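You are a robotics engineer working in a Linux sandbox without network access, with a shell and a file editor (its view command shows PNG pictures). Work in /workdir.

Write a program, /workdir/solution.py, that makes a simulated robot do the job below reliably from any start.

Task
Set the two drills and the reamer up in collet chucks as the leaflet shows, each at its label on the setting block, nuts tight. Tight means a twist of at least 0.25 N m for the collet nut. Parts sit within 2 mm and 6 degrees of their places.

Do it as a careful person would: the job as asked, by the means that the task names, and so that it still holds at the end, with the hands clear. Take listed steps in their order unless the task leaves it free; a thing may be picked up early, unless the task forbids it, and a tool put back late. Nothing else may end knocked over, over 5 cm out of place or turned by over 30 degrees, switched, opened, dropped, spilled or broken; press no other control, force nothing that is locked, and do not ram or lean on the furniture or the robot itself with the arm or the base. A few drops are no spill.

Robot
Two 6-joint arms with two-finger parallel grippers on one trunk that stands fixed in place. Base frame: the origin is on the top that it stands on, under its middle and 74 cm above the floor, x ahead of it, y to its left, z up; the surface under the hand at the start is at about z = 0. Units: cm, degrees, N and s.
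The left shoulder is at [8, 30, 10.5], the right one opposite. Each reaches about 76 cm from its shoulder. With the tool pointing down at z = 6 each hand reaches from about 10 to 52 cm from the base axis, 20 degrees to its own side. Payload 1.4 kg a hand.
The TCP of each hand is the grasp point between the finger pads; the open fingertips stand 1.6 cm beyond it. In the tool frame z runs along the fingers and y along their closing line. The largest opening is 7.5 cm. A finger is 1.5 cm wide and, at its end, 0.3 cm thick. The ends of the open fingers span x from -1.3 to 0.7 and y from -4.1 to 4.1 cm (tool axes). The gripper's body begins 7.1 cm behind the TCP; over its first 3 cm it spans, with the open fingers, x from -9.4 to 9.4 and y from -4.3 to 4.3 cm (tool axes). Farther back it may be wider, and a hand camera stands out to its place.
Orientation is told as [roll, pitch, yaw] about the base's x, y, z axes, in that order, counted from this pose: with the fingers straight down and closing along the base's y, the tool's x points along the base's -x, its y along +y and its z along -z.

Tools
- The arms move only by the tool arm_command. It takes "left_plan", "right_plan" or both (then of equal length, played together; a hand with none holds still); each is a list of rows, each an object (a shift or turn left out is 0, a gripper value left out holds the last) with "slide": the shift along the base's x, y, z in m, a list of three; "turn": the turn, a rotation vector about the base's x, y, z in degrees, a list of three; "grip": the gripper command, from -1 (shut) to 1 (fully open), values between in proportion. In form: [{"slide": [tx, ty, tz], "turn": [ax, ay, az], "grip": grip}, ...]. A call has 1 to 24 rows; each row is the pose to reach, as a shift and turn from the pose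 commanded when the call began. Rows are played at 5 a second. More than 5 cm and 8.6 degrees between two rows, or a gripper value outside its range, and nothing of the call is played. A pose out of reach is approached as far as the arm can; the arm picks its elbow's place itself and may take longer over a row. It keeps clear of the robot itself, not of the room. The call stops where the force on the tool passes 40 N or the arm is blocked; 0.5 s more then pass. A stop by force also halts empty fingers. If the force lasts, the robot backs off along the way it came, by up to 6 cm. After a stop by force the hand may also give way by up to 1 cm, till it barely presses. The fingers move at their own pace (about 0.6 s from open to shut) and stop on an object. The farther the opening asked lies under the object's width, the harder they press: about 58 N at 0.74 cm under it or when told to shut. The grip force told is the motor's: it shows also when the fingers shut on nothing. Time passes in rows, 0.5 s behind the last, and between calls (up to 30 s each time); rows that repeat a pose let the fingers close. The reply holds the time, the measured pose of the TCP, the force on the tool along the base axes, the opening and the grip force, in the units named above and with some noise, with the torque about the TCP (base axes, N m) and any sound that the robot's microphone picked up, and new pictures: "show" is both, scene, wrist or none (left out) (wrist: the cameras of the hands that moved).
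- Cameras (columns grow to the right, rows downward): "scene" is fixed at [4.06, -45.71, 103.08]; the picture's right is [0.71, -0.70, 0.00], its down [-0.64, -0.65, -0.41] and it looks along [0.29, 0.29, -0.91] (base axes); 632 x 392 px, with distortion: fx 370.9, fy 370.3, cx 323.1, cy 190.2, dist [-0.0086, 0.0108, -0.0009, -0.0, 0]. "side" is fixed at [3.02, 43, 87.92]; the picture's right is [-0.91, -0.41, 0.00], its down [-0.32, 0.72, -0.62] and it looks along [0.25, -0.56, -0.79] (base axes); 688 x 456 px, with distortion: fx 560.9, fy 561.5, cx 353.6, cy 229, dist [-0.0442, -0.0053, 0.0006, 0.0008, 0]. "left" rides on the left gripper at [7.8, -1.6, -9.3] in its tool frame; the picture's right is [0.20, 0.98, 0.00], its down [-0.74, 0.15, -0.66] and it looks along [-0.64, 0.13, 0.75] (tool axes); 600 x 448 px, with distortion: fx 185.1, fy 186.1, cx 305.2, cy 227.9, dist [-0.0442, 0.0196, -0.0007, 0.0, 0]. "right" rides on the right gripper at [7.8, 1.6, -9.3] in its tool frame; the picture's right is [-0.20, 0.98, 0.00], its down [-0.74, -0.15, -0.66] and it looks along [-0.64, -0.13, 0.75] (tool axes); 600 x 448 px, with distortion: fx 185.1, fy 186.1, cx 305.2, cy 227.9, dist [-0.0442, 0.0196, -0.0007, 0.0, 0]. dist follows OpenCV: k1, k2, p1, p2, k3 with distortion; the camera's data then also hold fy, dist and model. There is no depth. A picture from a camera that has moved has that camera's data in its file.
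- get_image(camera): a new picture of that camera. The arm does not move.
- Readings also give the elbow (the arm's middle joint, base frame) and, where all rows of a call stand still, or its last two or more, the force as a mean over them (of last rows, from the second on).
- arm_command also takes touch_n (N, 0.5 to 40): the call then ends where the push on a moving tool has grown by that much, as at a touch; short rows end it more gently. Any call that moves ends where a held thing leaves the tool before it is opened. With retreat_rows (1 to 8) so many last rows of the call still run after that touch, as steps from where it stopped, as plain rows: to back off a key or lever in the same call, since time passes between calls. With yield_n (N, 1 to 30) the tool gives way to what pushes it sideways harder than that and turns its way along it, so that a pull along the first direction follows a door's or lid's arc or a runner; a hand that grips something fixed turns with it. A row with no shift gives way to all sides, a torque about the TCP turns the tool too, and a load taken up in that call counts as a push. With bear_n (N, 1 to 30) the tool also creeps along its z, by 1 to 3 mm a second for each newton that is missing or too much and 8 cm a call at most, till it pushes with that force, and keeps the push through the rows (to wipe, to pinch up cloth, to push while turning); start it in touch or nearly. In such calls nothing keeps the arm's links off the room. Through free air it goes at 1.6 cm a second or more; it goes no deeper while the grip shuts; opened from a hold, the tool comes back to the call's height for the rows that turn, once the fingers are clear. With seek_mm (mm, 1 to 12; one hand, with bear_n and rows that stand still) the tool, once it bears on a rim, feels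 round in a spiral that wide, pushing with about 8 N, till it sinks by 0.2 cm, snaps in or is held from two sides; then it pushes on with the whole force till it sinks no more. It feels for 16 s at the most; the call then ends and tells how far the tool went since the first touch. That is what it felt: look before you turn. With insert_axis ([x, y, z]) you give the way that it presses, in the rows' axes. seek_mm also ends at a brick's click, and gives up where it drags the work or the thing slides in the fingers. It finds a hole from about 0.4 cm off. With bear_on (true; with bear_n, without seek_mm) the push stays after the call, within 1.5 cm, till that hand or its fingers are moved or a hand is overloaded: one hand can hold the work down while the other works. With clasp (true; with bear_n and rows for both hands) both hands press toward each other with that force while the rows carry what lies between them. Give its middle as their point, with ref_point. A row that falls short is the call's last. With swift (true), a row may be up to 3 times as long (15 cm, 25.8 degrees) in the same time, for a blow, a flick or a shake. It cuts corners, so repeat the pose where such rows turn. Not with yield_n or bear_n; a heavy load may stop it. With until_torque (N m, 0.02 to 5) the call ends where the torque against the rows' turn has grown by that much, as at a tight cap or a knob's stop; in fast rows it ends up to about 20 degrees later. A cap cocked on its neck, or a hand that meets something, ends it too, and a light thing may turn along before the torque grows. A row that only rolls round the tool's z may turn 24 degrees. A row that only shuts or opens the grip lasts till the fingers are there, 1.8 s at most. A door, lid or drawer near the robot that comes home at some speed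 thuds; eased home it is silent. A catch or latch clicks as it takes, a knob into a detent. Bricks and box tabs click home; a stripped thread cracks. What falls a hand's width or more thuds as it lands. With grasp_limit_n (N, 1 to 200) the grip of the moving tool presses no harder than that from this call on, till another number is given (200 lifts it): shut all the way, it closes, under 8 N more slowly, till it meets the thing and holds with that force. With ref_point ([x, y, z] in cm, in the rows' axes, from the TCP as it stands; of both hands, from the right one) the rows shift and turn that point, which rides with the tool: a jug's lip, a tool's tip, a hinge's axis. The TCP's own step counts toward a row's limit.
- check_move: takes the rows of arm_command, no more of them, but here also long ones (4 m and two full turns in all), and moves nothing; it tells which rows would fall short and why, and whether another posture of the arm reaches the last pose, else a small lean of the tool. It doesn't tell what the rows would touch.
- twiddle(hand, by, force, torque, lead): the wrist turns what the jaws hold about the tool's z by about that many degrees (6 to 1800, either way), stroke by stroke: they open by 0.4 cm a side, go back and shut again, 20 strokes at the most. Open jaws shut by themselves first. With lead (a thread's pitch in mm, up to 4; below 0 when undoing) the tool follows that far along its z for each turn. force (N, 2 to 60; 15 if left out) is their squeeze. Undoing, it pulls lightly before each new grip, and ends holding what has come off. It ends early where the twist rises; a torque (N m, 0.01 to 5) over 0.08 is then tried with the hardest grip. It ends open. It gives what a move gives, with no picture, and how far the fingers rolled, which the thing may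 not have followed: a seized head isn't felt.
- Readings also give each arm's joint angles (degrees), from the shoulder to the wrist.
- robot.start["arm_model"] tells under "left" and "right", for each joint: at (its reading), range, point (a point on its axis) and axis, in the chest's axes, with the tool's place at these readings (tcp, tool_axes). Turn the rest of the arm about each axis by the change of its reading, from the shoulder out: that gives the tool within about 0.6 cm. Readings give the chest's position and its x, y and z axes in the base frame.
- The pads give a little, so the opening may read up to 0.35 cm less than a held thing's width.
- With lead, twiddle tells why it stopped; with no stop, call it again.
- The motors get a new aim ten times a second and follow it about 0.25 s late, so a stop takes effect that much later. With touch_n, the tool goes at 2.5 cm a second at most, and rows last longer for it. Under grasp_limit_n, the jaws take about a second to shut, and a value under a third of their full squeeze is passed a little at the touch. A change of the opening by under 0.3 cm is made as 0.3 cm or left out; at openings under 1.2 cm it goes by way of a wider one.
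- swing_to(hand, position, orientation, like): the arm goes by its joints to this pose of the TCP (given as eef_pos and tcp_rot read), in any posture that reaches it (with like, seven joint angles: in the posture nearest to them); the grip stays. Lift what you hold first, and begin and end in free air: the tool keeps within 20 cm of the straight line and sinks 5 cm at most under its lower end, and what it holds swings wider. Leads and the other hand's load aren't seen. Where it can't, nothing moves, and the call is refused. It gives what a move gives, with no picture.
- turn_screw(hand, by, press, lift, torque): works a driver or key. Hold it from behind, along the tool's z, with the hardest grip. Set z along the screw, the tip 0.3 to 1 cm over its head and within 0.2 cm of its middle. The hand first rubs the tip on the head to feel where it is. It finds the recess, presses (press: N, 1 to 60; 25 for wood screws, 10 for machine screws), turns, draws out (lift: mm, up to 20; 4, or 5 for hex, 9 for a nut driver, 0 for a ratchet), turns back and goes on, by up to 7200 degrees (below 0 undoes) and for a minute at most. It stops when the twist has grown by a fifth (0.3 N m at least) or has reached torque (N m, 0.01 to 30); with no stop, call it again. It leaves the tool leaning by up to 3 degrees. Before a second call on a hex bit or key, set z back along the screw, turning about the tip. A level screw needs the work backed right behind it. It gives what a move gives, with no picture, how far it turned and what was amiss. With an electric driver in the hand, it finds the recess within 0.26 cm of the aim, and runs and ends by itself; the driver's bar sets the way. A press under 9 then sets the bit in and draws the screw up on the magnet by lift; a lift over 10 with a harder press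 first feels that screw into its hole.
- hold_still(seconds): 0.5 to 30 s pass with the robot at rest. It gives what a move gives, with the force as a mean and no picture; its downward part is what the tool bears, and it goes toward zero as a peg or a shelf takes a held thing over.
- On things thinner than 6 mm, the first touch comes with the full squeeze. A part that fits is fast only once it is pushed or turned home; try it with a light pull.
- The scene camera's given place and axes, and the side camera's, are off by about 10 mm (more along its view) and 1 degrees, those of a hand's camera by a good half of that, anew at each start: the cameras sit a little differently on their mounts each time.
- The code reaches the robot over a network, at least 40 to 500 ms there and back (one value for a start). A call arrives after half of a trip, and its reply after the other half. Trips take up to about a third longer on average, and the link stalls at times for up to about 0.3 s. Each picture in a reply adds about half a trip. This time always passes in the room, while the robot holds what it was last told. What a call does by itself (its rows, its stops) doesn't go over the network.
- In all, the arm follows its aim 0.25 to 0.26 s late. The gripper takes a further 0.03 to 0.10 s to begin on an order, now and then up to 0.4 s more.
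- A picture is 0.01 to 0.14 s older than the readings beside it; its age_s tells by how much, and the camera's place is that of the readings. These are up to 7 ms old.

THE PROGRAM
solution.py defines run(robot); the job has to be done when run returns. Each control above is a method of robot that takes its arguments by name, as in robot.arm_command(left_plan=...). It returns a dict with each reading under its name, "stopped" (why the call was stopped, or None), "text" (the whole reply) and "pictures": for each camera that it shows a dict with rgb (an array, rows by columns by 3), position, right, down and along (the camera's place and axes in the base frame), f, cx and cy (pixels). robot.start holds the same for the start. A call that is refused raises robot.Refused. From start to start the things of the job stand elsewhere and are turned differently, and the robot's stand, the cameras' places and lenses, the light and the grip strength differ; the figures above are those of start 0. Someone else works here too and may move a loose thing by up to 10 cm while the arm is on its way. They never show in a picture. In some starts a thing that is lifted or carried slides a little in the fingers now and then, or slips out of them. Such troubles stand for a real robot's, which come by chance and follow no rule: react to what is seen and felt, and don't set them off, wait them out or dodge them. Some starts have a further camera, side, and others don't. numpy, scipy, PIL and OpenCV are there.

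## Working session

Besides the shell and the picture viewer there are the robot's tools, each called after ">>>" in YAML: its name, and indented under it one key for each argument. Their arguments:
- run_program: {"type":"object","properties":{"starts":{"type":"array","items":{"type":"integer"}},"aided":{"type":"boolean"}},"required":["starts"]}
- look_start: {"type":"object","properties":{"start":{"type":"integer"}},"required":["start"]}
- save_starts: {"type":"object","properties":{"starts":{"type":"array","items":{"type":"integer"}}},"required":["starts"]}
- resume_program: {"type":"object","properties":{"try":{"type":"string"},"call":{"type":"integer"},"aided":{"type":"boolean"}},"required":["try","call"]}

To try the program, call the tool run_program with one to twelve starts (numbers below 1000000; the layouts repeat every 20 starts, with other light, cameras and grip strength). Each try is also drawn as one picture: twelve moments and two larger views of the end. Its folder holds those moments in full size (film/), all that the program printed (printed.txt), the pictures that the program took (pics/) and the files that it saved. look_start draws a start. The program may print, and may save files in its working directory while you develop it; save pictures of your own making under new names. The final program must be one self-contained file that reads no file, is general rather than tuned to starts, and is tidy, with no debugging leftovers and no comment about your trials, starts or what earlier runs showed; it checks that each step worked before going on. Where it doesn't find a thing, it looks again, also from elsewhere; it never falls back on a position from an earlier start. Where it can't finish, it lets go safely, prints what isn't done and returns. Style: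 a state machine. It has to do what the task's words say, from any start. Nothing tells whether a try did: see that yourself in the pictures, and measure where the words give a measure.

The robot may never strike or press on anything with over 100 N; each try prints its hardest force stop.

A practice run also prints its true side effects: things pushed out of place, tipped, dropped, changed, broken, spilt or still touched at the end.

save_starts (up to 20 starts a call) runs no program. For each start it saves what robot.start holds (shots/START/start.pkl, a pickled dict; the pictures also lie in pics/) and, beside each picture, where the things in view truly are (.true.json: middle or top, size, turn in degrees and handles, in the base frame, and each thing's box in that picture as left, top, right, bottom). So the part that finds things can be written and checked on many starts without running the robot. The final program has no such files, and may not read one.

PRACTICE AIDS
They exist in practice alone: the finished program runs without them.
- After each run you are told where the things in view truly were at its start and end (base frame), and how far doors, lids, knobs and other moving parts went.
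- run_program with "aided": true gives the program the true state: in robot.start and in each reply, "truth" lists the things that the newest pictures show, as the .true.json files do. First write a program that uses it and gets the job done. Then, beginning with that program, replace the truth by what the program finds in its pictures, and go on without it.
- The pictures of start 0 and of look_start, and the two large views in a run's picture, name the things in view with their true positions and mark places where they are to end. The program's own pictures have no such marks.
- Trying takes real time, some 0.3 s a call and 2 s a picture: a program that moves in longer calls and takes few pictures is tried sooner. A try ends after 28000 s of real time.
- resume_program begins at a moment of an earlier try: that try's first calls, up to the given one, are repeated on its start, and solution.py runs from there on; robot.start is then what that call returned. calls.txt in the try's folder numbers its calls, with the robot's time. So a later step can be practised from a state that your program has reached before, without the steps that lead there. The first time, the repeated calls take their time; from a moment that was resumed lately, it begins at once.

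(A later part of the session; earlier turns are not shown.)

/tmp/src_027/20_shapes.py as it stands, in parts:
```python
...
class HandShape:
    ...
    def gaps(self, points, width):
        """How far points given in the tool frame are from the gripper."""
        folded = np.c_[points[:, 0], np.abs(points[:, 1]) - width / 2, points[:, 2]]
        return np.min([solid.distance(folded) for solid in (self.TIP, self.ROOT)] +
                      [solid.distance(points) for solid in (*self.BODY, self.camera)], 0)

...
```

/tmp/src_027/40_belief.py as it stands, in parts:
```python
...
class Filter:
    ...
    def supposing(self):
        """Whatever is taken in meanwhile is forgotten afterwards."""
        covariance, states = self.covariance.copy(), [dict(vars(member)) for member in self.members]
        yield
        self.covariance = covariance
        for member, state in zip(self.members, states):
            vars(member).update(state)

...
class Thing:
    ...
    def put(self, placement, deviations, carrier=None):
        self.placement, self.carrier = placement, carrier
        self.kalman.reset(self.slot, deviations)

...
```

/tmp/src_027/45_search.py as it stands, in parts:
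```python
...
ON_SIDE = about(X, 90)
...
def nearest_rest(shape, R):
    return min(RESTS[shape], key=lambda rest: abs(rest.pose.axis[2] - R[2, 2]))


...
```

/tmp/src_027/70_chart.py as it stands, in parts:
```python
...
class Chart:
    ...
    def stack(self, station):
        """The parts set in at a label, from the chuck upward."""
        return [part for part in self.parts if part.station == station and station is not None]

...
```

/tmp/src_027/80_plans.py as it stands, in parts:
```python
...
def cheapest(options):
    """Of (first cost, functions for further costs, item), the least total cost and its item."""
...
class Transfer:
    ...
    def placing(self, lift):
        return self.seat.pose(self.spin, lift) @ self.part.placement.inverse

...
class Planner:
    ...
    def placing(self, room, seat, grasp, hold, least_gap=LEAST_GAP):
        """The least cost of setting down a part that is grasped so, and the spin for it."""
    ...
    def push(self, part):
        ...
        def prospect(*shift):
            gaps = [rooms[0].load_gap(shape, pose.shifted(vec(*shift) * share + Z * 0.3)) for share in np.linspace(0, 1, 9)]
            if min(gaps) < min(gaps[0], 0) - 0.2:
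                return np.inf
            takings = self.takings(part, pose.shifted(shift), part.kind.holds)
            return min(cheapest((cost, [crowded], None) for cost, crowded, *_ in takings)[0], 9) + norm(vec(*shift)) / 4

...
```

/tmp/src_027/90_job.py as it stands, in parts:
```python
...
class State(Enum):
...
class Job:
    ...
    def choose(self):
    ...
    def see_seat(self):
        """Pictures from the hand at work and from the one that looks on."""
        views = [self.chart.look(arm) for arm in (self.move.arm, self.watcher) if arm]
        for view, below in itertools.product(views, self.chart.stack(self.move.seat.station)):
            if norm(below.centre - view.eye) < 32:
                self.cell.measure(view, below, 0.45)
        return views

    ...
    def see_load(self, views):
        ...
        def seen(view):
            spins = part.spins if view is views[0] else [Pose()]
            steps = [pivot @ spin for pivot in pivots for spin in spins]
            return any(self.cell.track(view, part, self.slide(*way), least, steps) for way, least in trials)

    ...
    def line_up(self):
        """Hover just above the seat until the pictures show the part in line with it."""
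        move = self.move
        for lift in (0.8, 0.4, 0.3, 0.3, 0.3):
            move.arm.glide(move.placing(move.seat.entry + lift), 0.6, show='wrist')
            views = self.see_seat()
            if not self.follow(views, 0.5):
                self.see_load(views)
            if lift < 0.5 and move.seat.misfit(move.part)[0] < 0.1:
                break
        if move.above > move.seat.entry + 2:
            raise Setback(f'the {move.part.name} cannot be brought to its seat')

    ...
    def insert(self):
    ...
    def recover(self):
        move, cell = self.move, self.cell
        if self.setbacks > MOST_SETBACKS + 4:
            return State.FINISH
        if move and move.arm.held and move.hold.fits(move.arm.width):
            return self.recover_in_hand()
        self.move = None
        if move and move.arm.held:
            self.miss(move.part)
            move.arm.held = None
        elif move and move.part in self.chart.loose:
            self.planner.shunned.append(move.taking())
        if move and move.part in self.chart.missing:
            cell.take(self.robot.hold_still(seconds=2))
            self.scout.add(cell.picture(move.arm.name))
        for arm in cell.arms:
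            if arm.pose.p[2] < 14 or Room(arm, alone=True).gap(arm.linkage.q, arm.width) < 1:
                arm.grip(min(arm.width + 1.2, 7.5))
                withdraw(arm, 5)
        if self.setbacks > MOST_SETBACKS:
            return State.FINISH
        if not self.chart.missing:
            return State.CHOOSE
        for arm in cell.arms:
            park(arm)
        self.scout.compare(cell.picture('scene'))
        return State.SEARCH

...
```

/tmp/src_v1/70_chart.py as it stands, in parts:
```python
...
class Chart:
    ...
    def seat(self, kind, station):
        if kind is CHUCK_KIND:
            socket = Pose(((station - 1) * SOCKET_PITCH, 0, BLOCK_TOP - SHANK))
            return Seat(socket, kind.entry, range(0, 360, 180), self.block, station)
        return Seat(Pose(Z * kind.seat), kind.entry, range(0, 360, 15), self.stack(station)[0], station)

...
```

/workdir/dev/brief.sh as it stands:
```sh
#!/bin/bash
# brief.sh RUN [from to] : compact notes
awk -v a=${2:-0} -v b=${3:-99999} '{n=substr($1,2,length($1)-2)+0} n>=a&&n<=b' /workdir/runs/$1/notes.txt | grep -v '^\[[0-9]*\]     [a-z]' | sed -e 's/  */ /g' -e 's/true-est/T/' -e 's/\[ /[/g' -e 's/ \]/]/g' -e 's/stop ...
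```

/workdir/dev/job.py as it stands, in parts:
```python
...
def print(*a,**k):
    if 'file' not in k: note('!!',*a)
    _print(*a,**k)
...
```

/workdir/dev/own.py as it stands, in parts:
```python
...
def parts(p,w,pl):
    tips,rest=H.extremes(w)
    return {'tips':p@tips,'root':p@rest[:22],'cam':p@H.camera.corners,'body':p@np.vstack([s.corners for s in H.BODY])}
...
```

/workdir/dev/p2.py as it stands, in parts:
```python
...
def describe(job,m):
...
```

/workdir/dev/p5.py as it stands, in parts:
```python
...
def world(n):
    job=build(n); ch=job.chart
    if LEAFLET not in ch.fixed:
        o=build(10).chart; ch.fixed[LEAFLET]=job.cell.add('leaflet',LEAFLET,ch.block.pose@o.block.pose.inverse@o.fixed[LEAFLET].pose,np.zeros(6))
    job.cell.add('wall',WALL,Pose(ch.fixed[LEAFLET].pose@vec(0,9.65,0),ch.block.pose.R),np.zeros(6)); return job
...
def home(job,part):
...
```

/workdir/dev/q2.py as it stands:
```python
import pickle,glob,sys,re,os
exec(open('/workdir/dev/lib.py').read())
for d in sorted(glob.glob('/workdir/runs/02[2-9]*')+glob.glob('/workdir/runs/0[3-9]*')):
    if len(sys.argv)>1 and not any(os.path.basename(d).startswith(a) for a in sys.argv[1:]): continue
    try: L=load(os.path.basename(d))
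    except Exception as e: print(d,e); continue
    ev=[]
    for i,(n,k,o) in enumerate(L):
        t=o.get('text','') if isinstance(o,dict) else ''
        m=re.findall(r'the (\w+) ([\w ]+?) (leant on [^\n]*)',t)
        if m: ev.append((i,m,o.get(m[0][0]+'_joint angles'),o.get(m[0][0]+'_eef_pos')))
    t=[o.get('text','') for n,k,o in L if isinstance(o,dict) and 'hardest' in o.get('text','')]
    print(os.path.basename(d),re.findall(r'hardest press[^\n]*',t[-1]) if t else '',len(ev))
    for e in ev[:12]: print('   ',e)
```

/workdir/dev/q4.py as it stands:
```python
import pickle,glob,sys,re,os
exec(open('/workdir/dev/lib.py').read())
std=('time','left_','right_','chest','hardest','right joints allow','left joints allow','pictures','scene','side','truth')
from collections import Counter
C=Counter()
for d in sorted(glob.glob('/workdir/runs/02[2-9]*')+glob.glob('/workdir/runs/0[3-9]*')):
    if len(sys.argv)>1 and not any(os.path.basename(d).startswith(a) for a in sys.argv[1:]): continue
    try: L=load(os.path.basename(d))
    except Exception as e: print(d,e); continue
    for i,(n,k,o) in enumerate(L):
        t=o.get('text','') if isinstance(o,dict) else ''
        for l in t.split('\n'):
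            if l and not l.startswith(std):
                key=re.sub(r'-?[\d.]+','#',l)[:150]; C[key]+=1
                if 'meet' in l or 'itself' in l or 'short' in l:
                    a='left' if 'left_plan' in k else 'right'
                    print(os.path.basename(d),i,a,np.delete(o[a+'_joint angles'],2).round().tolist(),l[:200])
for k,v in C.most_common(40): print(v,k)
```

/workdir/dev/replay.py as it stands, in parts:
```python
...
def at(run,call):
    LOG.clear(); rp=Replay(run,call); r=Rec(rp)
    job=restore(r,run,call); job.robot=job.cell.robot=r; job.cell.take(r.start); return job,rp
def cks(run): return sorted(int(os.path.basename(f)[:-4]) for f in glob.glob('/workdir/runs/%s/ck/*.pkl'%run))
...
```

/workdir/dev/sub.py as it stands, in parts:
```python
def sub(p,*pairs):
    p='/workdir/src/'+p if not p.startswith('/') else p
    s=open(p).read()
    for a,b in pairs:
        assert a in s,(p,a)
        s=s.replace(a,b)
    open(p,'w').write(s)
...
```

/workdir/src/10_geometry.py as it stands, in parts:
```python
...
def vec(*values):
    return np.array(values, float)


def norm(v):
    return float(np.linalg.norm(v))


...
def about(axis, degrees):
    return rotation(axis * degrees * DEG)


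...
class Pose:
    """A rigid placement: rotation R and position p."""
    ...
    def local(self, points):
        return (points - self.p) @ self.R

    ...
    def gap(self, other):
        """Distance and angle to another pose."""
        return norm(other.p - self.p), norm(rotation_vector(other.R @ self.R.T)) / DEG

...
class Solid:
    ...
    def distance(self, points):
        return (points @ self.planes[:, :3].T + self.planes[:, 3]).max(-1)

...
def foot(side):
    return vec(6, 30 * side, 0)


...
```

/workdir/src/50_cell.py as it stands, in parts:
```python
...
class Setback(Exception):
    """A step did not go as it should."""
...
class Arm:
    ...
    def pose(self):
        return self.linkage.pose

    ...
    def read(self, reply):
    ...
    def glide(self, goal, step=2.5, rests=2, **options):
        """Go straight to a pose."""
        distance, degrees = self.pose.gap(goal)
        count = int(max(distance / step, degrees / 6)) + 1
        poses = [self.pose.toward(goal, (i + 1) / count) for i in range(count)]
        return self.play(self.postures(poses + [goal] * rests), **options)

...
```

```bash
cd /workdir && cat dev/p5.py; cat > dev/q7.py <<'EOF'
exec(open('/workdir/dev/replay.py').read())
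exec(open('/workdir/dev/job.py').read())
run='027_start175'; print(cks(run),file=sys.stderr)
job,rp=at(run,110 if 110 in cks(run) else max(c for c in cks(run) if c<=111))
print(job.state,file=sys.stderr)
EOF
python3 dev/q7.py; W=170 dev/brief.sh 027_start175 95 118
```

```text
# random drops: can the planner bring the part home?
exec(open('/workdir/dev/p2.py').read().split("if __name__")[0])
def world(n):
    job=build(n); ch=job.chart
    if LEAFLET not in ch.fixed:
        o=build(10).chart; ch.fixed[LEAFLET]=job.cell.add('leaflet',LEAFLET,ch.block.pose@o.block.pose.inverse@o.fixed[LEAFLET].pose,np.zeros(6))
    job.cell.add('wall',WALL,Pose(ch.fixed[LEAFLET].pose@vec(0,9.65,0),ch.block.pose.R),np.zeros(6)); return job
def drop(job,part,a,b,rng):
    while True:
        at=a+(b-a)*max(rng.uniform(-0.5,1.1),0); place=(at+about(Z,rng.uniform(0,360))@X*rng.exponential(8))*(1,1,0)
        if place[0]<3 or not job.chart.handy(place,90): continue
        opts=[(R,ps) for R,ps in job.scout.resting(part.shape,place) if len(ps)]
        flat=[o for o in opts if job.chart.at_rest(part.shape,Pose(o[1][0],o[0])) and o[1][0][2]<4 and (Pose(o[1][0],o[0])@part.shape.corners)[:,2].min()<0.3]
        if not flat: continue
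        if part.shape is NUT: w=[{1:8,0:0.12,-1:3}[round(o[0][2,2])] for o in flat]
        elif part.shape in COLLETS: w=[{1:3,0:1,-1:5}[round(o[0][2,2])] for o in flat]
        else: w=[1 if abs(o[0][2,2])<.5 else 0 for o in flat]
        if not sum(w): continue
        R,ps=flat[rng.choice(len(flat),p=np.array(w)/sum(w))] if rng.random()<0.93 or len(opts)==len(flat) else opts[rng.integers(len(flat),len(opts))]
        pose=Pose(ps[rng.integers(len(ps))],R)
        if part.shape in TOOLS and job.chart.at_rest(part.shape,pose) and rng.random()<.5: pose=pose.turned(about(Z,180),pose@part.shape.centre)
        pts=pose@part.shape.cloud
        if min(s.distance(t.pose.local(pts)).min() for t in job.cell.things for s in t.shape.solids)>-0.12 and job.chart.handy(pts,99).all(): return pose
def trials(n,seed):
    job=world(n); rng=np.random.default_rng(seed*100+n); ch=job.chart
    while True:
        s=job.choose()
        if s is State.FINISH: return
        if s is State.TIGHTEN: ch.slack_nuts[0].tight=True; continue
        m=job.move; part=m.part; was=part.pose
        if m.seat.station is not None:
            ch.forget(part); pose=drop(job,part,was.p,m.seat.place,rng)
            with job.cell.kalman.supposing():
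                part.put(pose,np.zeros(6)); job.cell.things.append(part)
                others=[p for p in ch.loose if p.kind is part.kind and p is not part]
                for p in others: p.kind=None
                yield job,part,pose
                for p in others: p.kind=part.kind
            part.put(was,np.zeros(6))
        describe(job,m)
def home(job,part):
    out=[]
    for i in range(5):
        job.move=m=job.planner.transfer(part.kind)
        if not m:
            t0=time.time(); p=job.planner.push(part)
            if not p: return out+['FAIL']
            out.append('PUSH %s %s tilt %.0f %.0fs'%(p.arm.name,p.shift,angle(p.behind.axis,-Z),time.time()-t0)); part.put(part.pose.shifted(p.shift),np.zeros(6)); continue
        out.append(describe(job,m))
        if part.station is not None: return out
    return out+['FAIL']
if __name__=='__main__':
  seed=int(sys.argv[1])
  for n in map(int,sys.argv[2:]):
    for i,(job,part,pose) in enumerate(trials(n,seed)):
        if os.environ.get("ONLY") and '%d %d '%(n,i) not in [' '.join(l.split()[:2])+' ' for l in open(os.environ['ONLY']) if 'FAIL' in l]: continue
        t0=time.time(); pts=pose@part.shape.cloud
        near=min((min(s.distance(t.pose.local(pts)).min() for s in t.shape.solids),t.name) for t in job.cell.things if t is not part)
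        c=part.centre; out=home(job,part)
        print(n,i,part.name,c,'tilt %.0f'%angle(pose.axis,Z),'near %.1f %s'%near,'%.0fs'%(time.time()-t0),' '.join(out),flush=True)
[95] play p [27.4 -53.05 3.94] w 4.58 F [-0.26 0.1 0.29] T [0.02 0. -0.03]
[96] grip p [27.35 -53.01 3.83] w 2.4 F [0.36 -0.16 1.06] T [0.03 0. 0.01]
[97] track r small collet [27.36 -53.1 4.16] yaw 0.1 tilt 0.4 T [-0.56 -0.5 -0.06] yaw 107.0 tilt 0 sup 0.65 len 268 off 1.5
[97] == CARRY t=316
[98] track r small collet [31. -17.38 13.14] yaw 85.9 tilt 0.3 T [-0.1 -0.72 0.06] yaw -167.0 tilt 0 sup 0.70 len 271 off 1.0
[98] == INSERT t=321
[100] load [0.06 2.65 0.31] F [1.39 0.21 -0.07] w 2.4
[101] play p [30.91 -17.31 11.91] w 2.4 F [-0.2 0. 0.3] T [0.01 0.06 0.02]
[101] load [0.04 0.61 0.14] 1.74 F [-0.2 0. 0.3] w 2.4
[101] == RELEASE t=326
[102] grip p [30.95 -17.25 11.89] w 4.5 F [-0.46 -0.15 -0.79] T [0. -0.01 -0.01]
[103] track r small collet [31.07 -17.27 9.18] yaw -88.9 tilt 0.2 T [-0.07 -0.73 0.02] yaw -167.0 tilt 0 sup 0.60 len 228 off 0.9
[103] == CHOOSE t=329
[103] plan right large collet [20. -43.55 1.75] yaw 0.0 tilt 0.0 T [-0.1 -0.35 0.05] yaw -131.0 tilt 0 -> 0 pitch 15 tilt 15
[103] == APPROACH t=329
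[104] track r large collet [20.25 -43.4 1.75] yaw 0.0 tilt 0.1 T [-0.35 -0.5 0.05] yaw -131.0 tilt 0 sup 0.58 len 286 off 0.7
[104] resemblance large collet 0.72
[104] == GRASP t=337
[105] track r large collet [20.24 -43.41 1.76] yaw 0.0 tilt 0.1 T [-0.34 -0.49 0.04] yaw -131.0 tilt 0 sup 0.60 len 317 off 1.3
[105] resemblance large collet 0.73
[106] play p [20.18 -43.11 3.88] w 4.5 F [-0.13 0.26 0.72] T [0.02 0. 0.01]
[107] grip p [20.24 -43.02 3.86] w 2.44 F [0.19 0.35 2.66] T [0.01 0.03 0.02]
[108] track r large collet [20.32 -43.38 4.15] yaw -0.2 tilt 0.2 T [-0.32 -0.42 -0.05] yaw -131.0 tilt 0 sup 0.69 len 281 off 1.6
[108] == CARRY t=344
[109] track r large collet [30.67 -8.72 13.05] yaw 111.0 tilt 0.5 T [0.03 -0.68 0.05] yaw -19.0 tilt 0 sup 0.69 len 284 off 0.7
[109] == INSERT t=349
[111] load [0.01 2.76 0.42] F [0.59 0.62 -0.75] w 2.44
[112] play p [30.66 -8.98 11.95] w 2.44 F [0.4 -0.3 -0.1] T [-0.03 0.03 0.04]
[112] load [0.15 0.67 0.31] 1.68 F [0.4 -0.3 -0.1] w 2.44
[112] == RELEASE t=355
[113] grip p [30.78 -9.08 11.94] w 4.54 F [0.89 0.75 0.71] T [-0.04 0.03 0.05]
[114] track r large collet [30.95 -8.85 9.18] yaw -88.7 tilt 0.2 T [0.05 -0.75 0.02] yaw -19.0 tilt 0 sup 0.61 len 236 off 0.6
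[114] == CHOOSE t=358
[114] == PUSH t=358
[115] track r medium collet [12.92 -30.53 1.75] yaw 0.0 tilt 0.1 T [-0.22 -0.47 0.05] yaw 127.0 tilt 0 sup 0.47 len 322 off 0.8
[115] resemblance medium collet 0.66
[116] play p [13.91 -28.09 2.58] w 0.0 F [0.2 -0.28 0.05] T [0.04 0.01 -0.01]
[117] stopped: row 4 (right hand): the force on the tool changed by as much as was asked; the 
[117] play p [14.09 -28.87 2.33] w 0.0 F [-1.4 1.3 0.5] T [0.01 -0.04 0.]
[117] !! push: the medium collet had to be pushed to where it can be taken
[117] == RECOVER t=381[0, 9, 19, 20, 21, 25, 26, 29, 31, 33, 34, 38, 39, 43, 45, 46, 50, 51, 52, 54, 55, 59, 65, 75, 80, 81, 87, 90, 93, 97, 98, 101, 103, 104, 108, 109, 112, 114, 117, 124, 127, 133, 140, 145, 151, 158, 161, 168, 175, 178, 184, 191, 194, 200, 207, 210, 216, 223, 226]
State.INSERT
```

```bash
cd /workdir && cat > dev/p6.py <<'EOF'
# parts near the right arm's foot: p6.py LAYOUT KIND(c/n/l) 
exec(open('/workdir/dev/p5.py').read().split("if __name__")[0])
n,what=int(sys.argv[1]),sys.argv[2]
job=world(n); ch=job.chart
def level(): return min(len(ch.stack(s)) for s in range(3))
while level()<(3 if what=='n' else 1):
    job.choose(); describe(job,job.move)
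part=ch.parts[9] if what=='n' else ch.parts[5]
for p in ch.loose:
    if p.kind is part.kind and p is not part: p.kind=None
for a in map(float,sys.argv[3].split(',')):
  for r in map(float,sys.argv[4].split(',')):
    place=foot(-1)+about(Z,a)@X*r
    if what=='l':
        R=about(Z,a*7+r*50)@nearest_rest(part.shape,ON_SIDE).pose.R; pose=Pose(place-(R@part.shape.centre)*(1,1,0)-Z*(part.shape.corners@R[2]).min(),R)
    else: pose=Pose(place)
    pts=pose@part.shape.cloud
    near=min((min(s.distance(t.pose.local(pts)).min() for s in t.shape.solids),t.name) for t in job.cell.things if t is not part)
    if near[0]<-0.1: continue
    with job.cell.kalman.supposing():
        part.put(pose,np.zeros(6)); t0=time.time(); out=home(job,part)
    print(a,r,place[:2],'near %.1f %s'%near,'%.0fs'%(time.time()-t0),' '.join(out),flush=True)
EOF
(python3 dev/p6.py 15 c -40,-10,20,45 6,7,8.5,10 > /tmp/a.txt 2>&1 &  python3 dev/p6.py 15 n -40,-10,20,45 7,8.5,10,11.5 > /tmp/b.txt 2>&1; wait); cat /tmp/a.txt /tmp/b.txt | cut -c1-250
```

```text
Traceback (most recent call last):
  File "/workdir/dev/p6.py", line 2, in <module>
    exec(open('/workdir/dev/p5.py').read().split("if __name__")[0])
    ~~~~^^^^^^^^^^^^^^^^^^^^^^^^^^^^^^^^^^^^^^^^^^^^^^^^^^^^^^^^^^^
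  File "<string>", line 2
    exec(open('/workdir/dev/p2.py').read().split("
                                                 ^
SyntaxError: unterminated string literal (detected at line 2)
Traceback (most recent call last):
  File "/workdir/dev/p6.py", line 2, in <module>
    exec(open('/workdir/dev/p5.py').read().split("if __name__")[0])
    ~~~~^^^^^^^^^^^^^^^^^^^^^^^^^^^^^^^^^^^^^^^^^^^^^^^^^^^^^^^^^^^
  File "<string>", line 2
    exec(open('/workdir/dev/p2.py').read().split("
                                                 ^
SyntaxError: unterminated string literal (detected at line 2)
```

```bash
cd /workdir && sed -i '2s/.*/exec(open("\/workdir\/dev\/p5.py").read().split("\\nif __name__")[0])/' dev/p6.py && (python3 dev/p6.py 15 c -40,-10,20,45 6,7,8.5,10 > /tmp/a.txt 2>&1 &  python3 dev/p6.py 15 n -40,-10,20,45 7,8.5,10,11.5 > /tmp/b.txt 2>&1; wait); cat /tmp/a.txt /tmp/b.txt | cut -c1-250
```

```text
-40.0 7.0 [ 11.36 -34.5 ] near 0.4 stand 13s PUSH right [6.06 3.5  0.  ] tilt 35 10s me2 r-15(23,18)
-40.0 8.5 [ 12.51 -35.46] near 1.4 stand 0s me2 r-15(21,18)
-40.0 10.0 [ 13.66 -36.43] near 2.4 stand 0s me2 r-35(17,22)
-10.0 6.0 [ 11.91 -31.04] near 0.3 stand 9s FAIL
-10.0 7.0 [ 12.89 -31.22] near 1.3 stand 16s PUSH right [-0. -7.  0.] tilt 25 12s me2 r-15(22,18)
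-10.0 8.5 [ 14.37 -31.48] near 2.8 stand 0s me2 r-15(21,18)
-10.0 10.0 [ 15.85 -31.74] near 4.3 stand 1s me2 r-15(22,18)
20.0 6.0 [ 11.64 -27.95] near 0.2 stand 9s FAIL
20.0 7.0 [ 12.58 -27.61] near 1.2 stand 13s PUSH left [ 2.6 -1.5  0. ] tilt 50 9s me2 r-15(21,18)
20.0 8.5 [ 13.99 -27.09] near 2.7 stand 1s me2 r-15(21,18)
20.0 10.0 [ 15.4  -26.58] near 4.1 stand 1s me2 r-15(22,18)
45.0 7.0 [ 10.95 -25.05] near 0.0 stand 13s PUSH left [ 6.06 -3.5   0.  ] tilt 60 9s me2 r-15(23,18)
45.0 8.5 [ 12.01 -23.99] near 0.9 stand 1s me2 r-15(21,18)
45.0 10.0 [ 13.07 -22.93] near 1.8 stand 1s me2 r-15(22,18)
-40.0 8.5 [ 12.51 -35.46] near 0.5 stand 2s nu[1.5]R r-35(20,23) nu2 r15(38,28)
-40.0 10.0 [ 13.66 -36.43] near 1.6 stand 1s nu2 r-35(19,15)
-40.0 11.5 [ 14.81 -37.39] near 2.8 stand 1s nu2 r-35(21,15)
-10.0 7.0 [ 12.89 -31.22] near 0.5 stand 13s PUSH right [3.5  6.06 0.  ] tilt 35 10s nu2 r-35(23,15)
-10.0 8.5 [ 14.37 -31.48] near 2.0 stand 1s nu2 r-35(20,15)
-10.0 10.0 [ 15.85 -31.74] near 3.5 stand 1s nu2 r-35(20,15)
-10.0 11.5 [ 17.33 -32.  ] near 5.0 stand 1s nu2 r-35(23,15)
20.0 7.0 [ 12.58 -27.61] near 0.4 stand 16s PUSH left [ 1.5 -2.6  0. ] tilt 35 11s nu[1.5t]R r-35(21,23) nu2 r15(38,28)
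20.0 8.5 [ 13.99 -27.09] near 1.9 stand 17s PUSH left [3. 0. 0.] tilt 60 14s nu2 r-35(22,15)
20.0 10.0 [ 15.4  -26.58] near 3.4 stand 1s nu2 r-35(22,15)
20.0 11.5 [ 16.81 -26.07] near 4.8 stand 1s nu2 r-35(23,15)
45.0 8.5 [ 12.01 -23.99] near -0.0 stand 2s nu[1.5t]R r-15(25,23) nu2 r15(38,28)
45.0 10.0 [ 13.07 -22.93] near 1.0 stand 1s nu1 l45(23,23)
45.0 11.5 [ 14.13 -21.87] near 2.1 stand 1s nu2 r-35(20,15)
```

```bash
cd /workdir && python3 - <<'EOF'
import sys; sys.path.insert(0,'dev')
from sub import *
sub('80_plans.py',
 ("            return min(cheapest((cost, [crowded], None) for cost, crowded, *_ in takings)[0], 9) + norm(vec(*shift)) / 4",
  "            least = cheapest((cost, [crowded], None) for cost, crowded, *_ in takings)[0]\n            return min(least, 14 - gaps[-1]) + norm(vec(*shift)) / 4"))
sub('90_job.py',
 ("        elif move and move.part in self.chart.loose:\n","        elif move:\n"),
 ("            spins = part.spins if view is views[0] else [Pose()]\n","            spins = part.spins if view is views[0] and self.state is not State.INSERT else [Pose()]\n"),
 ("""            move.arm.glide(move.placing(move.seat.entry + lift), 0.6, show='wrist')
            views = self.see_seat()
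""","""            if move.arm.pose.gap(move.placing(0))[1] > 20:
                raise Setback(f'the {move.part.name} has turned in the fingers')
            move.arm.glide(move.placing(move.seat.entry + lift), 0.6, show='wrist')
            views = self.see_seat()
"""))
EOF
dev/build.sh job.py "RESUME=('027_start175',114)" "LIMIT=lambda job: last()['time']>1000 or job.setbacks>=6 or len(job.chart.stack(2))>1"; grep -n "114\|113" runs/027_start175/calls.txt | head -5 | cut -c1-200
```

```text
113:113 356.1 s arm_command
114:114 357.7 s arm_command
```

>>> resume_program:
  try: "027_start175"
  call: 114
  aided: true

```text
start 175: the program ran to its end; ended at 599 s after 69 calls; force stops 0; side effects: tl collet2 is still touched; picture: runs/028_start175/film.png
truly, at the start (base frame, cm): collet chuck middle [26.6, 30.9, 4.5], turned 26.0 degrees; large collet middle [19.9, -43.9, 1.8], turned -131.0 degrees; spot drill middle [44.9, -50.7, 5.7], turned -81.0 degrees; collet chuck middle [52.2, 9.1, 2.4], turned 76.0 degrees; small collet middle [26.8, -53.7, 1.8], turned 107.0 degrees; twist drill middle [43.0, -38.4, 5.7], turned -81.0 degrees; collet chuck middle [37.8, -1.0, 5.0], turned 22.0 degrees; medium collet middle [20.2, -34.5, 1.8], turned 126.0 degrees; reamer middle [43.9, -44.5, 5.7], turned -81.0 degrees; collet nut middle [19.0, 24.0, 1.3], turned 10.0 degrees; collet nut middle [15.9, 4.4, 1.3], turned -139.0 degrees; collet nut middle [19.4, -5.7, 1.3], turned -90.0 degrees; drill stand middle [41.0, -45.0, 1.7], turned -81.0 degrees; chuck stand middle [42.3, 10.6, 2.3], turned -102.0 degrees; safety goggles middle [64.0, 35.0, 3.7], turned -70.0 degrees; leaflet middle [65.7, -11.1, 13.3], turned -93.0 degrees
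truly, at the end (base frame, cm): collet chuck middle [31.0, -18.0, 5.3], turned -91.0 degrees; large collet middle [31.0, -9.6, 9.2], turned -19.0 degrees; spot drill middle [44.9, -50.7, 5.7], turned -81.0 degrees; collet chuck middle [31.0, -9.5, 5.3], turned 90.0 degrees; small collet middle [31.0, -18.0, 9.2], turned -167.0 degrees; twist drill middle [43.0, -38.4, 5.7], turned -81.0 degrees; collet chuck middle [31.0, -26.5, 5.3], turned -91.0 degrees; medium collet middle [32.6, -25.4, 14.4], turned 87.0 degrees; reamer middle [43.9, -44.5, 5.7], turned -81.0 degrees; collet nut middle [19.0, 24.0, 1.3], turned 10.0 degrees; collet nut middle [15.9, 4.4, 1.3], turned -139.0 degrees; collet nut middle [19.4, -5.7, 1.3], turned -90.0 degrees; drill stand middle [41.0, -45.0, 1.7], turned -81.0 degrees; leaflet middle [65.7, -11.1, 13.3], turned -93.0 degrees; chuck stand middle [42.3, 10.6, 2.3], turned -102.0 degrees
push: the medium collet had to be pushed to where it can be taken
push: the medium collet had to be pushed to where it can be taken
push: the medium collet had to be pushed to where it can be taken
insert: the medium collet cannot be made out between the fingers
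carry: the medium collet cannot be made out between the fingers
carry: the medium collet cannot be made out between the fingers
```

```bash
cd /workdir && W=170 dev/brief.sh 028_start175; python3 dev/q2.py 028; python3 dev/q4.py 028
```

```text
[114] == PUSH t=358
[115] track r medium collet [12.92 -30.53 1.75] yaw -0.0 tilt 0.1 T [-0.22 -0.47 0.05] yaw 127.0 tilt 0 sup 0.47 len 321 off 0.9
[115] resemblance medium collet 0.66
[116] play p [13.86 -28.07 2.61] w 0.0 F [1.22 -0.25 -0.39] T [-0.04 -0.01 0.01]
[117] stopped: row 4 (right hand): the force on the tool changed by as much as was asked; the 
[117] play p [14.15 -28.89 2.36] w 0.0 F [-1.8 2.6 -0.6] T [0. -0.01 0.03]
[117] !! push: the medium collet had to be pushed to where it can be taken
[117] == RECOVER t=367
[120] grip p [14.03 -28.92 2.44] w 1.2 F [-1.3 4.42 1.37] T [0.01 -0.03 -0.01]
[124] hints []
[124] == SEARCH t=381
[124] == INSPECT t=381
[126] peer [12.8 -30.8 1.85] from [16.05 -5.02 16.25]
[127] peer [12.8 -30.8 1.85] from [24.54 -7.8 16.24]
[127] examine [12.8 -30.8 1.85] 2 0.28 medium collet [12.8 -30.8 1.75] tilt 0
[127] accept medium collet [12.83 -30.73 1.75] yaw 0.0 tilt 0.0 T [-0.23 -0.27 0.05] yaw 128.0 tilt 0 0.0
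[127] == SEARCH t=392
[127] == CHOOSE t=392
[127] == PUSH t=392
[130] track r medium collet [12.61 -30.68 1.76] yaw -0.0 tilt 0.1 T [-0.01 -0.32 0.04] yaw 128.0 tilt 0 sup 0.51 len 318 off 2.7
[130] resemblance medium collet 0.51
[131] play p [12.32 -33.05 2.57] w 0.0 F [0.65 0.23 0.2] T [0. -0.04 -0.03]
[132] play p [12.69 -33.07 2.53] w 0.0 F [-1.11 0.07 -0.26] T [0. -0.01 0.]
[133] play p [15.1 -26.53 2.5] w 0.0 F [-1.02 -0.48 -0.22] T [0.01 -0.02 0.01]
[133] !! push: the medium collet had to be pushed to where it can be taken
[133] == RECOVER t=434
[136] grip p [15.12 -26.54 2.49] w 1.2 F [-0.41 -0.08 0.1] T [-0.01 -0.01 0.01]
[139] hints []
[139] == SEARCH t=444
[139] == INSPECT t=444
[141] peer [12.61 -30.68 1.] from [5.48 1.73 22.36]
[142] peer [12.61 -30.68 1.] from [27.76 -1.43 22.65]
[142] examine [12.61 -30.68 1.] 2 0.28 medium collet [12.61 -27.38 1.75] tilt 0
[142] accept medium collet [12.5 -27.26 1.75] yaw -0.0 tilt 0.0 T [-0.3 -0.24 0.05] yaw 165.0 tilt 0 0.0
[142] == SEARCH t=454
[142] == CHOOSE t=454
[142] == PUSH t=454
[143] track l medium collet [12.5 -27.18 1.75] yaw -0.0 tilt 0.0 T [-0.3 -0.32 0.05] yaw 165.0 tilt 0 sup 0.52 len 201 off 0.7
[143] resemblance medium collet 0.71
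[144] play p [10.78 -25.24 2.12] w 0.0 F [1.16 2.21 0.56] T [-0.06 0.04 -0.1]
[145] play p [13.15 -26.1 1.94] w 0.0 F [-0.81 1.88 0.72] T [0. 0. -0.02]
[145] !! push: the medium collet had to be pushed to where it can be taken
[145] == RECOVER t=487
[148] grip p [13.15 -26.08 1.92] w 1.2 F [-0.52 0.41 0.65] T [-0.01 -0.02 -0.01]
[152] hints []
[152] == SEARCH t=503
[152] == INSPECT t=503
[154] peer [14.75 -28.1 1.85] from [8.88 -2.89 16.32]
[155] peer [14.75 -28.1 1.85] from [26.4 -5.16 16.18]
[155] examine [14.75 -28.1 1.85] 2 0.4 medium collet [14.75 -28.7 1.75] tilt 0
[155] accept medium collet [14.78 -28.55 1.75] yaw -0.0 tilt 0.0 T [-0.28 -0.35 0.05] yaw 171.0 tilt 0 0.0
[155] == SEARCH t=515
[155] == CHOOSE t=515
[155] plan right medium collet [14.78 -28.55 1.75] yaw -0.0 tilt 0.0 T [-0.28 -0.35 0.05] yaw 171.0 tilt 0 -> 2 pitch -35 tilt 35
[155] == APPROACH t=515
[158] track r medium collet [14.77 -28.5 1.75] yaw 0.0 tilt 0.0 T [-0.27 -0.4 0.05] yaw 171.0 tilt 0 sup 0.32 len 274 off 0.4
[158] resemblance medium collet 0.74
[158] == GRASP t=532
[159] track r medium collet [14.77 -28.49 1.75] yaw -0.0 tilt 0.1 T [-0.27 -0.41 0.05] yaw 171.0 tilt 0 sup 0.38 len 308 off 0.8
[159] resemblance medium collet 0.69
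[160] play p [15.11 -28.82 3.81] w 4.6 F [-0.35 -0.49 0.13] T [0. 0.04 -0.01]
[161] grip p [15.1 -28.83 3.83] w 2.44 F [0.04 -0.04 0.23] T [-0.01 0.01 0.01]
[162] track r medium collet [15.13 -28.64 3.9] yaw 0.2 tilt 0.7 T [-0.33 -0.36 0.] yaw 171.0 tilt 1 NOFIT
[162] track r medium collet [15.13 -28.64 3.9] yaw 0.2 tilt 0.7 T [-0.33 -0.36 0.] yaw 171.0 tilt 1 NOFIT
[162] track r medium collet [15.11 -28.74 3.9] yaw 0.2 tilt 2.4 T [-0.31 -0.26 0.] yaw 171.0 tilt 1 sup 0.41 len 282 off 2.8
[162] == CARRY t=539
[163] track r medium collet [31. -25.94 13.12] yaw -59.2 tilt 1.0 T [-0.1 -0.66 0.08] yaw 112.0 tilt 3 NOFIT
[163] track r medium collet [31. -25.94 13.12] yaw -59.2 tilt 1.0 T [-0.1 -0.66 0.08] yaw 112.0 tilt 3 NOFIT
[163] track r medium collet [31. -25.95 13.07] yaw -59.2 tilt 0.5 T [-0.1 -0.65 0.13] yaw 112.0 tilt 3 sup 0.36 len 283 off 1.1
[163] == INSERT t=543
[164] track r medium collet [31.33 -26. 12.41] yaw -59.6 tilt 0.9 T [-0.13 -0.6 0.19] yaw 111.0 tilt 3 NOFIT
[164] track r medium collet [31.23 -26.12 11.89] yaw -59.5 tilt 5.0 T [-0.03 -0.48 0.71] yaw 111.0 tilt 3 sup 0.46 len 266 off 1.1
[165] track r medium collet [31.55 -25.91 11.96] yaw -59.3 tilt 0.7 T [-0.05 -0.49 0.74] yaw 112.0 tilt 9 NOFIT
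[165] track r medium collet [31.55 -25.95 12.03] yaw -59.3 tilt 0.9 T [-0.05 -0.45 0.67] yaw 112.0 tilt 9 sup 0.46 len 277 off 1.2
[166] track r medium collet [31.45 -25.87 11.87] yaw -59.1 tilt 1.3 T [-0.05 -0.53 0.63] yaw 112.0 tilt 10 NOFIT
[166] track r medium collet [31.45 -25.87 11.87] yaw -59.1 tilt 1.3 T [-0.05 -0.53 0.63] yaw 112.0 tilt 10 NOFIT
[166] track r medium collet [31.45 -25.9 11.93] yaw -59.1 tilt 0.9 T [-0.05 -0.5 0.57] yaw 112.0 tilt 10 sup 0.41 len 278 off 1.2
[166] load [0.05 2.7 0.6] F [0.37 0.46 -0.53] w 2.43
[167] stopped: row 8 (right hand): the force on the tool changed by as much as was asked; the 
[167] play p [31.31 -26.35 13.28] w 2.43 F [-0.1 -0.7 1.] T [0.03 -0.02 -0.02]
[167] load [0.2 1.62 0.9] 0.73 F [-0.1 -0.7 1.] w 2.43
[168] stopped: row 3 (right hand): the force on the tool changed by as much as was asked; the 
[168] play p [31.42 -26.55 13.28] w 2.43 F [-0.4 -1.4 -0.6] T [0.09 0.02 0.02]
[168] load [0.06 1.62 0.88] 0.73 F [-0.4 -1.4 -0.6] w 2.43
[171] watch [-19.9 9.85 5.67]
[173] track r medium collet [31.47 -26.14 12.12] yaw -59.5 tilt 0.5 T [-0.07 -0.46 0.58] yaw 112.0 tilt 10 NOFIT
[173] track r medium collet [31.47 -26.14 12.12] yaw -59.5 tilt 0.5 T [-0.07 -0.46 0.58] yaw 112.0 tilt 10 NOFIT
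[173] track r medium collet [31.48 -26.12 12.1] yaw -59.5 tilt 1.1 T [-0.08 -0.48 0.6] yaw 112.0 tilt 10 sup 0.42 len 279 off 0.3
[173] track l medium collet [31.48 -26.12 12.1] yaw -59.5 tilt 1.1 T [-0.08 -0.48 0.6] yaw 112.0 tilt 10 NOFIT
[173] track l medium collet [31.03 -27.75 11.49] yaw -59.4 tilt 4.7 T [0.37 1.15 1.21] yaw 112.0 tilt 10 sup 0.57 len 63 off 3.2
[173] !back medium collet [31.03 -27.75 11.49] yaw -59.4 tilt 4.7 T [0.37 1.15 1.21] yaw 112.0 tilt 10
[175] track r medium collet [31.35 -26.07 12.24] yaw -59.6 tilt 0.8 T [0.35 0.97 1.36] yaw 112.0 tilt 15 NOFIT
[175] track r medium collet [31.35 -26.07 12.24] yaw -59.6 tilt 0.8 T [0.35 0.97 1.36] yaw 112.0 tilt 15 NOFIT
[175] track r medium collet [31.35 -26.07 12.24] yaw -59.6 tilt 0.8 T [0.35 0.97 1.36] yaw 112.0 tilt 15 NOFIT
[175] track l medium collet [31.35 -26.07 12.24] yaw -59.6 tilt 0.8 T [0.35 0.97 1.36] yaw 112.0 tilt 15 NOFIT
[175] track l medium collet [31.35 -26.07 12.24] yaw -59.6 tilt 0.8 T [0.35 0.97 1.36] yaw 112.0 tilt 15 NOFIT
[175] track l medium collet [31.35 -26.07 12.24] yaw -59.6 tilt 0.8 T [0.35 0.97 1.36] yaw 112.0 tilt 15 NOFIT
[175] !! insert: the medium collet cannot be made out between the fingers
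[175] == RECOVER t=565
[175] == CARRY t=565
[180] track r medium collet [31.26 -25.94 12.87] yaw -174.5 tilt 1.0 T [1.04 -1.96 1.33] yaw -2.0 tilt 14 NOFIT
[180] track r medium collet [31.26 -25.94 12.87] yaw -174.5 tilt 1.0 T [1.04 -1.96 1.33] yaw -2.0 tilt 14 NOFIT
[180] !! carry: the medium collet cannot be made out between the fingers
[180] == RECOVER t=586
[180] == CARRY t=586
[183] track r medium collet [31.56 -25.97 12.99] yaw -85.0 tilt 0.8 T [1.04 0.57 1.41] yaw 87.0 tilt 15 NOFIT
[183] track r medium collet [31.56 -25.97 12.99] yaw -85.0 tilt 0.8 T [1.04 0.57 1.41] yaw 87.0 tilt 15 NOFIT
[183] !! carry: the medium collet cannot be made out between the fingers
[183] END t=599 cpu=64 rss=295
028_start175 ['hardest press of base, trunk or arm so far: 41 N'] 4
    (117, [('right', 'forearm', 'leant on something, up to 42 N')], [17.5, -2.5, 0.0, 141.4, 72.7, 79.0, -81.2], [14.03, -28.61, 1.81])
    (118, [('right', 'forearm', 'leant on something, up to 14 N')], [17.4, -2.4, 0.0, 141.3, 72.8, 79.0, -81.0], [13.98, -28.63, 1.85])
    (120, [('right', 'forearm', 'leant on something, up to 17 N')], [17.3, -2.4, 0.0, 141.3, 73.0, 78.9, -81.1], [13.93, -28.63, 1.88])
    (121, [('right', 'forearm', 'leant on something, up to 16 N')], [14.2, -1.5, 0.0, 129.8, 84.5, 80.0, -83.1], [16.54, -28.8, 6.08])
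028_start175 130 right [-24.0, -3.0, 128.0, 84.0, 101.0, 64.0] right hand out of reach, approached as far as the arm can: row 10 (row 10: the arm would meet the robot's body; short by 0.5 cm and 2.0 degrees)
9 taken
4 the right forearm leant on something, up to # N
3 stopped in row # (right hand): the force on the tool changed by as much as was asked; the commanded pose now lies on the row's line, as far along as t
1 right hand out of reach, approached as far as the arm can: row # (row #: the arm would meet the robot's body; short by # cm and # degrees)
```

```bash
cd /workdir && K=370 C=4 N=12 python3 dev/strip.py 028_start175:158:5 2>&1 | tail -3; cat src/30_vision.py
```

```text
insert: the medium collet cannot be made out between the fingers
carry: the medium collet cannot be made out between the fingers
# ---------------------------------------------------------------- pictures

def grid(xs, ys, step, z=0.0):
    return np.stack(np.meshgrid(np.arange(xs[0], xs[1] + 1e-6, step), np.arange(ys[0], ys[1] + 1e-6, step), [z]), -1).reshape(-1, 3)


class View:
    """One picture with its lens; the colours are scaled by those of the bench top."""
    BENCH = vec(78, 95, 115)

    def __init__(self, camera, picture, posture):
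        self.camera, self.posture, self.eye = camera, posture, camera.pose.p
        self.size = vec(*np.shape(picture['rgb'])[1::-1])
        self.focal = vec(picture['f'], picture.get('fy', picture['f']))
        self.middle = vec(picture['cx'], picture['cy'])
        self.dist = np.array(picture.get('dist', np.zeros(5)), float)
        self.image = np.asarray(picture['rgb'], np.float32)
        self.image *= (self.BENCH / self.bench_colour()).astype(np.float32)
        self.blurs = {0: self.image}

    def bench_colour(self):
        """The bluest wide patch of the bench in view; failing that, what this camera saw before."""
        points = self.camera.pose.local(grid((0, 56), (-66, 50), 1.0))
        colours = sample(self.image, self.pixels(points[self.frames(points)])) + 1
        if len(colours) > 300:
            blueness = np.log(colours[:, 2] / colours[:, 0])
            top = np.percentile(blueness, 85)
            if self.camera.bench is None or top > np.log(self.camera.bench[2] / self.camera.bench[0]) - 0.1:
                self.camera.bench = np.median(colours[np.abs(blueness - top + 0.03) < 0.08], 0)
        return self.BENCH if self.camera.bench is None else self.camera.bench

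    def tint_maps(self, shaded):
        """How well each pixel passes for each tint, from -1 to 1; where shaded, dark means darker."""
        red, green, blue = np.log((self.blurred(0.6) + 4) / (self.BENCH + 4).astype(np.float32)).transpose(2, 0, 1)
        light, warm = (red + green + blue) / 3, red - blue
        black, neutral = np.tanh((-0.9 - light) / 0.15), np.tanh((warm - 0.13) / 0.06)
        solid = np.maximum(np.tanh((np.abs(warm) - 0.15) / 0.06), black)
        dark = np.maximum(black, np.minimum(neutral, np.tanh((-0.3 * shaded - light) / (0.2 + 0.15 * shaded))))
        return np.stack([-solid, solid, solid, np.minimum(neutral, np.tanh((light - 0.05) / 0.15)), dark,
                         np.tanh((red - green - 0.3 * (green - blue) - 0.35) / 0.08), np.tanh((-warm - 0.13) / 0.06),
                         np.tanh((green - blue - 0.47) / 0.1)])

    def blurred(self, sigma):
        if sigma not in self.blurs:
            self.blurs[sigma] = cv2.GaussianBlur(self.image, (0, 0), sigma)
        return self.blurs[sigma]

    def pixels(self, points):
        """Where points given in the camera's frame appear."""
        depth = np.maximum(points[..., 2], 0.01)
        x, y = np.clip(points[..., 0] / depth, -4, 4), np.clip(points[..., 1] / depth, -4, 4)
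        k1, k2, p1, p2, k3 = self.dist
        r = x * x + y * y
        bent = np.minimum(r, 4.5)
        scale = 1 + bent * (k1 + bent * (k2 + bent * k3))
        return np.stack([x * scale + 2 * p1 * x * y + p2 * (r + 2 * x * x),
                         y * scale + p1 * (r + 2 * y * y) + 2 * p2 * x * y], -1) * self.focal + self.middle

    def values(self, image, points):
        """What an image laid over this picture holds at points of the base frame."""
        return sample(image, self.pixels(self.camera.pose.local(points)))

    def frames(self, points, border=4):
        """Which points given in the camera's frame fall inside the picture."""
        uv = self.pixels(points)
        ahead = (points[..., 2] > 2) & (np.abs(points[..., :2]).max(-1) < 2 * points[..., 2])
        return ahead & (uv > border).all(-1) & (uv < self.size - 1 - border).all(-1)

    def ends(self):
        """Where the lines of sight through every fourth pixel meet the bench."""
        pose = self.camera.pose
        rays = self.rays(grid((1.5, self.size[0]), (1.5, self.size[1]), 4)[:, :2]) @ pose.R.T
        return pose.p + rays * (pose.p[2] / np.maximum(-rays[:, 2], 0.1))[:, None]

    def spread(self, values, grow):
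        """A picture of values that are given for every fourth pixel, with the high ones grown."""
        small = values.astype(np.float32).reshape(int((self.size[1] + 2.5) / 4), -1)
        return cv2.dilate(cv2.resize(small, tuple(self.size.astype(int))), np.ones((grow, grow)))

    def rays(self, uv):
        matrix = np.array([[self.focal[0], 0, self.middle[0]], [0, self.focal[1], self.middle[1]], [0, 0, 1]])
        flat = cv2.undistortPointsIter(np.asarray(uv, float).reshape(-1, 1, 2), matrix, self.dist,
                                       None, None, (3, 30, 1e-5))[:, 0]
        return np.c_[flat, np.ones(len(flat))]


def sample(image, uv):
    """The image's values at any array of pixel places."""
    flat = np.asarray(uv, np.float32).reshape(-1, 2)
    grid = np.resize(flat, (len(flat) // 1024 + 1, 1024, 2))
    values = cv2.remap(image, grid, None, cv2.INTER_LINEAR, borderMode=cv2.BORDER_REPLICATE)
    return values.reshape(-1, *image.shape[2:])[:len(flat)].reshape(uv.shape[:-1] + image.shape[2:])


def contrast(step, change):
    """How well colour steps across edges agree with the expected change."""
    signed = np.maximum(np.einsum('...c,...c', step, change), 0)
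    return np.where(change.any(-1), signed, np.sqrt(np.einsum('...c,...c', step, step)))


@dataclass
class Fit:
    """A shape laid over a picture."""
    pose: Pose                 # of the shape, in the camera's frame
    offset: np.ndarray         # from the expected pose, in units of its uncertainty
    information: np.ndarray    # what the edges tell about that offset
    support: float             # the share of its outline that lies on edges
    length: float              # of the outline in view, in pixels


def merit(fit):
    return fit.support - 0.004 * fit.offset @ fit.offset if fit else 0.0


class Aligner:
    """Fits a shape's outline to a picture, starting from an uncertain pose."""
    SWELL = 0.35

    def __init__(self, view, shape, pose, spread, hidden):
        self.view, self.shape, self.pose, self.spread, self.hidden = view, shape, pose, spread, hidden

    def placed(self, offset):
        return self.pose.nudged(self.spread @ offset)

    def seen_edges(self, pose):
        edges = self.shape.outline(pose.local(np.zeros(3)))
        edges = edges[self.view.frames(pose @ edges[:, :3])]
        return edges[~self.hidden(pose, edges[:, :3])] if len(edges) else edges

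    def project(self, pose, edges):
        """Pixels, outward normals, pixels per cm along the edge, and pixel motion per offset."""
        steps = np.concatenate([np.zeros((1, len(edges), 3)), edges[None, :, 3:6],
                                np.broadcast_to(np.eye(3)[:, None], (3, len(edges), 3))])
        uv = self.view.pixels(pose @ (edges[:, :3] + 0.01 * steps))
        along, slide = (uv[1] - uv[0]) * 100, (uv[2:] - uv[0]).transpose(1, 2, 0) * 100
        scale = np.linalg.norm(along, axis=1) + 1e-9
        normals = np.c_[-along[:, 1], along[:, 0]] / scale[:, None]
        motion = np.concatenate([slide, np.cross(edges[:, None, :3], slide)], 2) @ self.spread
        return uv[0], normals, scale, motion

    def search(self, edges, doubt, keep):
        """The most promising offsets, by sampling from coarse to fine."""
        edges = edges[::len(edges) // 130 + 1]
        uv, normals, _, motion = self.project(self.pose, edges)
        across = np.einsum('nk,nkj->nj', normals, motion)
        rng = np.random.default_rng(0)
        offsets = rng.standard_normal((int(np.clip(30 * doubt ** 2, 200, 2500)), 6)) * 1.3
        offsets[0] = 0
        for blur in [b for b in (3, 2) if doubt > 2 * b] + [1.2, 1.2]:
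            places = uv + np.einsum('nkj,sj->snk', motion, offsets)
            image = self.view.blurred(blur)
            step = contrast(sample(image, places + normals * blur) - sample(image, places - normals * blur),
                            edges[:, 6:])
            score = (step / (step + 10)).mean(1) - 0.003 * (offsets ** 2).sum(1)
            best = []
            for i in np.argsort(-score)[:300]:
                if all(np.abs(across @ (offsets[i] - other)).mean() > 0.6 * blur for other in best):
                    best.append(offsets[i])
                    if len(best) == 10:
                        break
            local = np.linalg.cholesky(np.linalg.inv(np.eye(6) + across.T @ across / len(uv) / (0.5 * blur) ** 2))
            offsets = np.vstack([best, np.repeat(best, 50, 0) + rng.standard_normal((50 * len(best), 6)) @ local.T])
        return best[:keep]

    def nearest_edges(self, uv, normals, change, sigma):
        """For each point the distance to the likeliest edge along its normal, and that edge's weight."""
        reach = int(max(5 * sigma, 5)) + 2
        steps = np.arange(-reach, reach + 1) * 0.5
        places = uv[:, None] + steps[:, None] * normals[:, None]
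        along = (normals[:, ::-1] * (1, -1))[:, None]
        profile = sample(self.view.image, np.stack([places - along, places, places + along])).mean(0)
        slope = contrast(profile[:, 2:] - profile[:, :-2], change[:, None])
        before, peak, after, steps = slope[:, :-2], slope[:, 1:-1], slope[:, 2:], steps[2:-2]
        score = ((peak >= before) & (peak > after)) * peak / (peak + 12) * np.exp(-0.5 * (steps / sigma) ** 2)
        at = np.arange(len(uv)), score.argmax(1)
        before, peak, after = before[at], peak[at], after[at]
        distance = steps[at[1]] + np.clip(0.25 * (before - after) / np.minimum(before - 2 * peak + after, -1e-6), -1, 1)
        return distance, (score[at] > 0) * peak ** 2 / (peak ** 2 + 40)

    def refine(self, offset, sigmas):
        """Pull the outline onto the edges. It may also swell as a whole, since blur shifts them."""
        edges = self.seen_edges(self.placed(offset))
        if len(edges) < 8:
            return None
        state = np.r_[offset, 0]
        for sigma in sigmas:
            pose = self.placed(state[:6])
            uv, normals, _, motion = self.project(pose, edges)
            pixels_per_cm = np.median(self.view.focal[0] / (pose @ edges[:, :3])[:, 2])
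            sigma = np.hypot(sigma, 0.05 * pixels_per_cm)
            distance, weight = self.nearest_edges(uv + normals * state[6] * self.SWELL, normals, edges[:, 6:], sigma)
            gaps = np.linalg.norm(np.diff(uv, axis=0), axis=1)
            span = np.minimum(np.minimum(np.r_[gaps, 6], np.r_[6, gaps]), 6) + 0.01
            weight = weight / (1 + (distance / (0.7 * sigma)) ** 2) ** 2
            trust = weight * span / max(12, span.sum() / 40) / 0.25 ** 2
            across = np.c_[np.einsum('nk,nkj->nj', normals, motion), np.full(len(uv), self.SWELL)]
            told = across.T @ (across * trust[:, None])
            state = state + np.linalg.solve(told + np.eye(7), across.T @ (trust * distance) - state)
        information = told[:6, :6] - np.outer(told[6, :6], told[6, :6]) / (told[6, 6] + 1)
        return Fit(self.placed(state[:6]), state[:6], information, (weight @ span) / span.sum(), span.sum())

    def run(self, tries=3):
        edges = self.seen_edges(self.pose)
        if len(edges) < 8:
            return None
        _, normals, _, motion = self.project(self.pose, edges)
        doubt = np.sqrt((np.einsum('nk,nkj->nj', normals, motion) ** 2).sum(1).mean())
        starts = self.search(edges, doubt, tries) if doubt > 1.0 else [np.zeros(6)]
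        fits = [self.refine(start, (2, 1.5, 1.2, 1, 1)) for start in starts]
        return max(filter(None, fits), key=merit, default=None)
```

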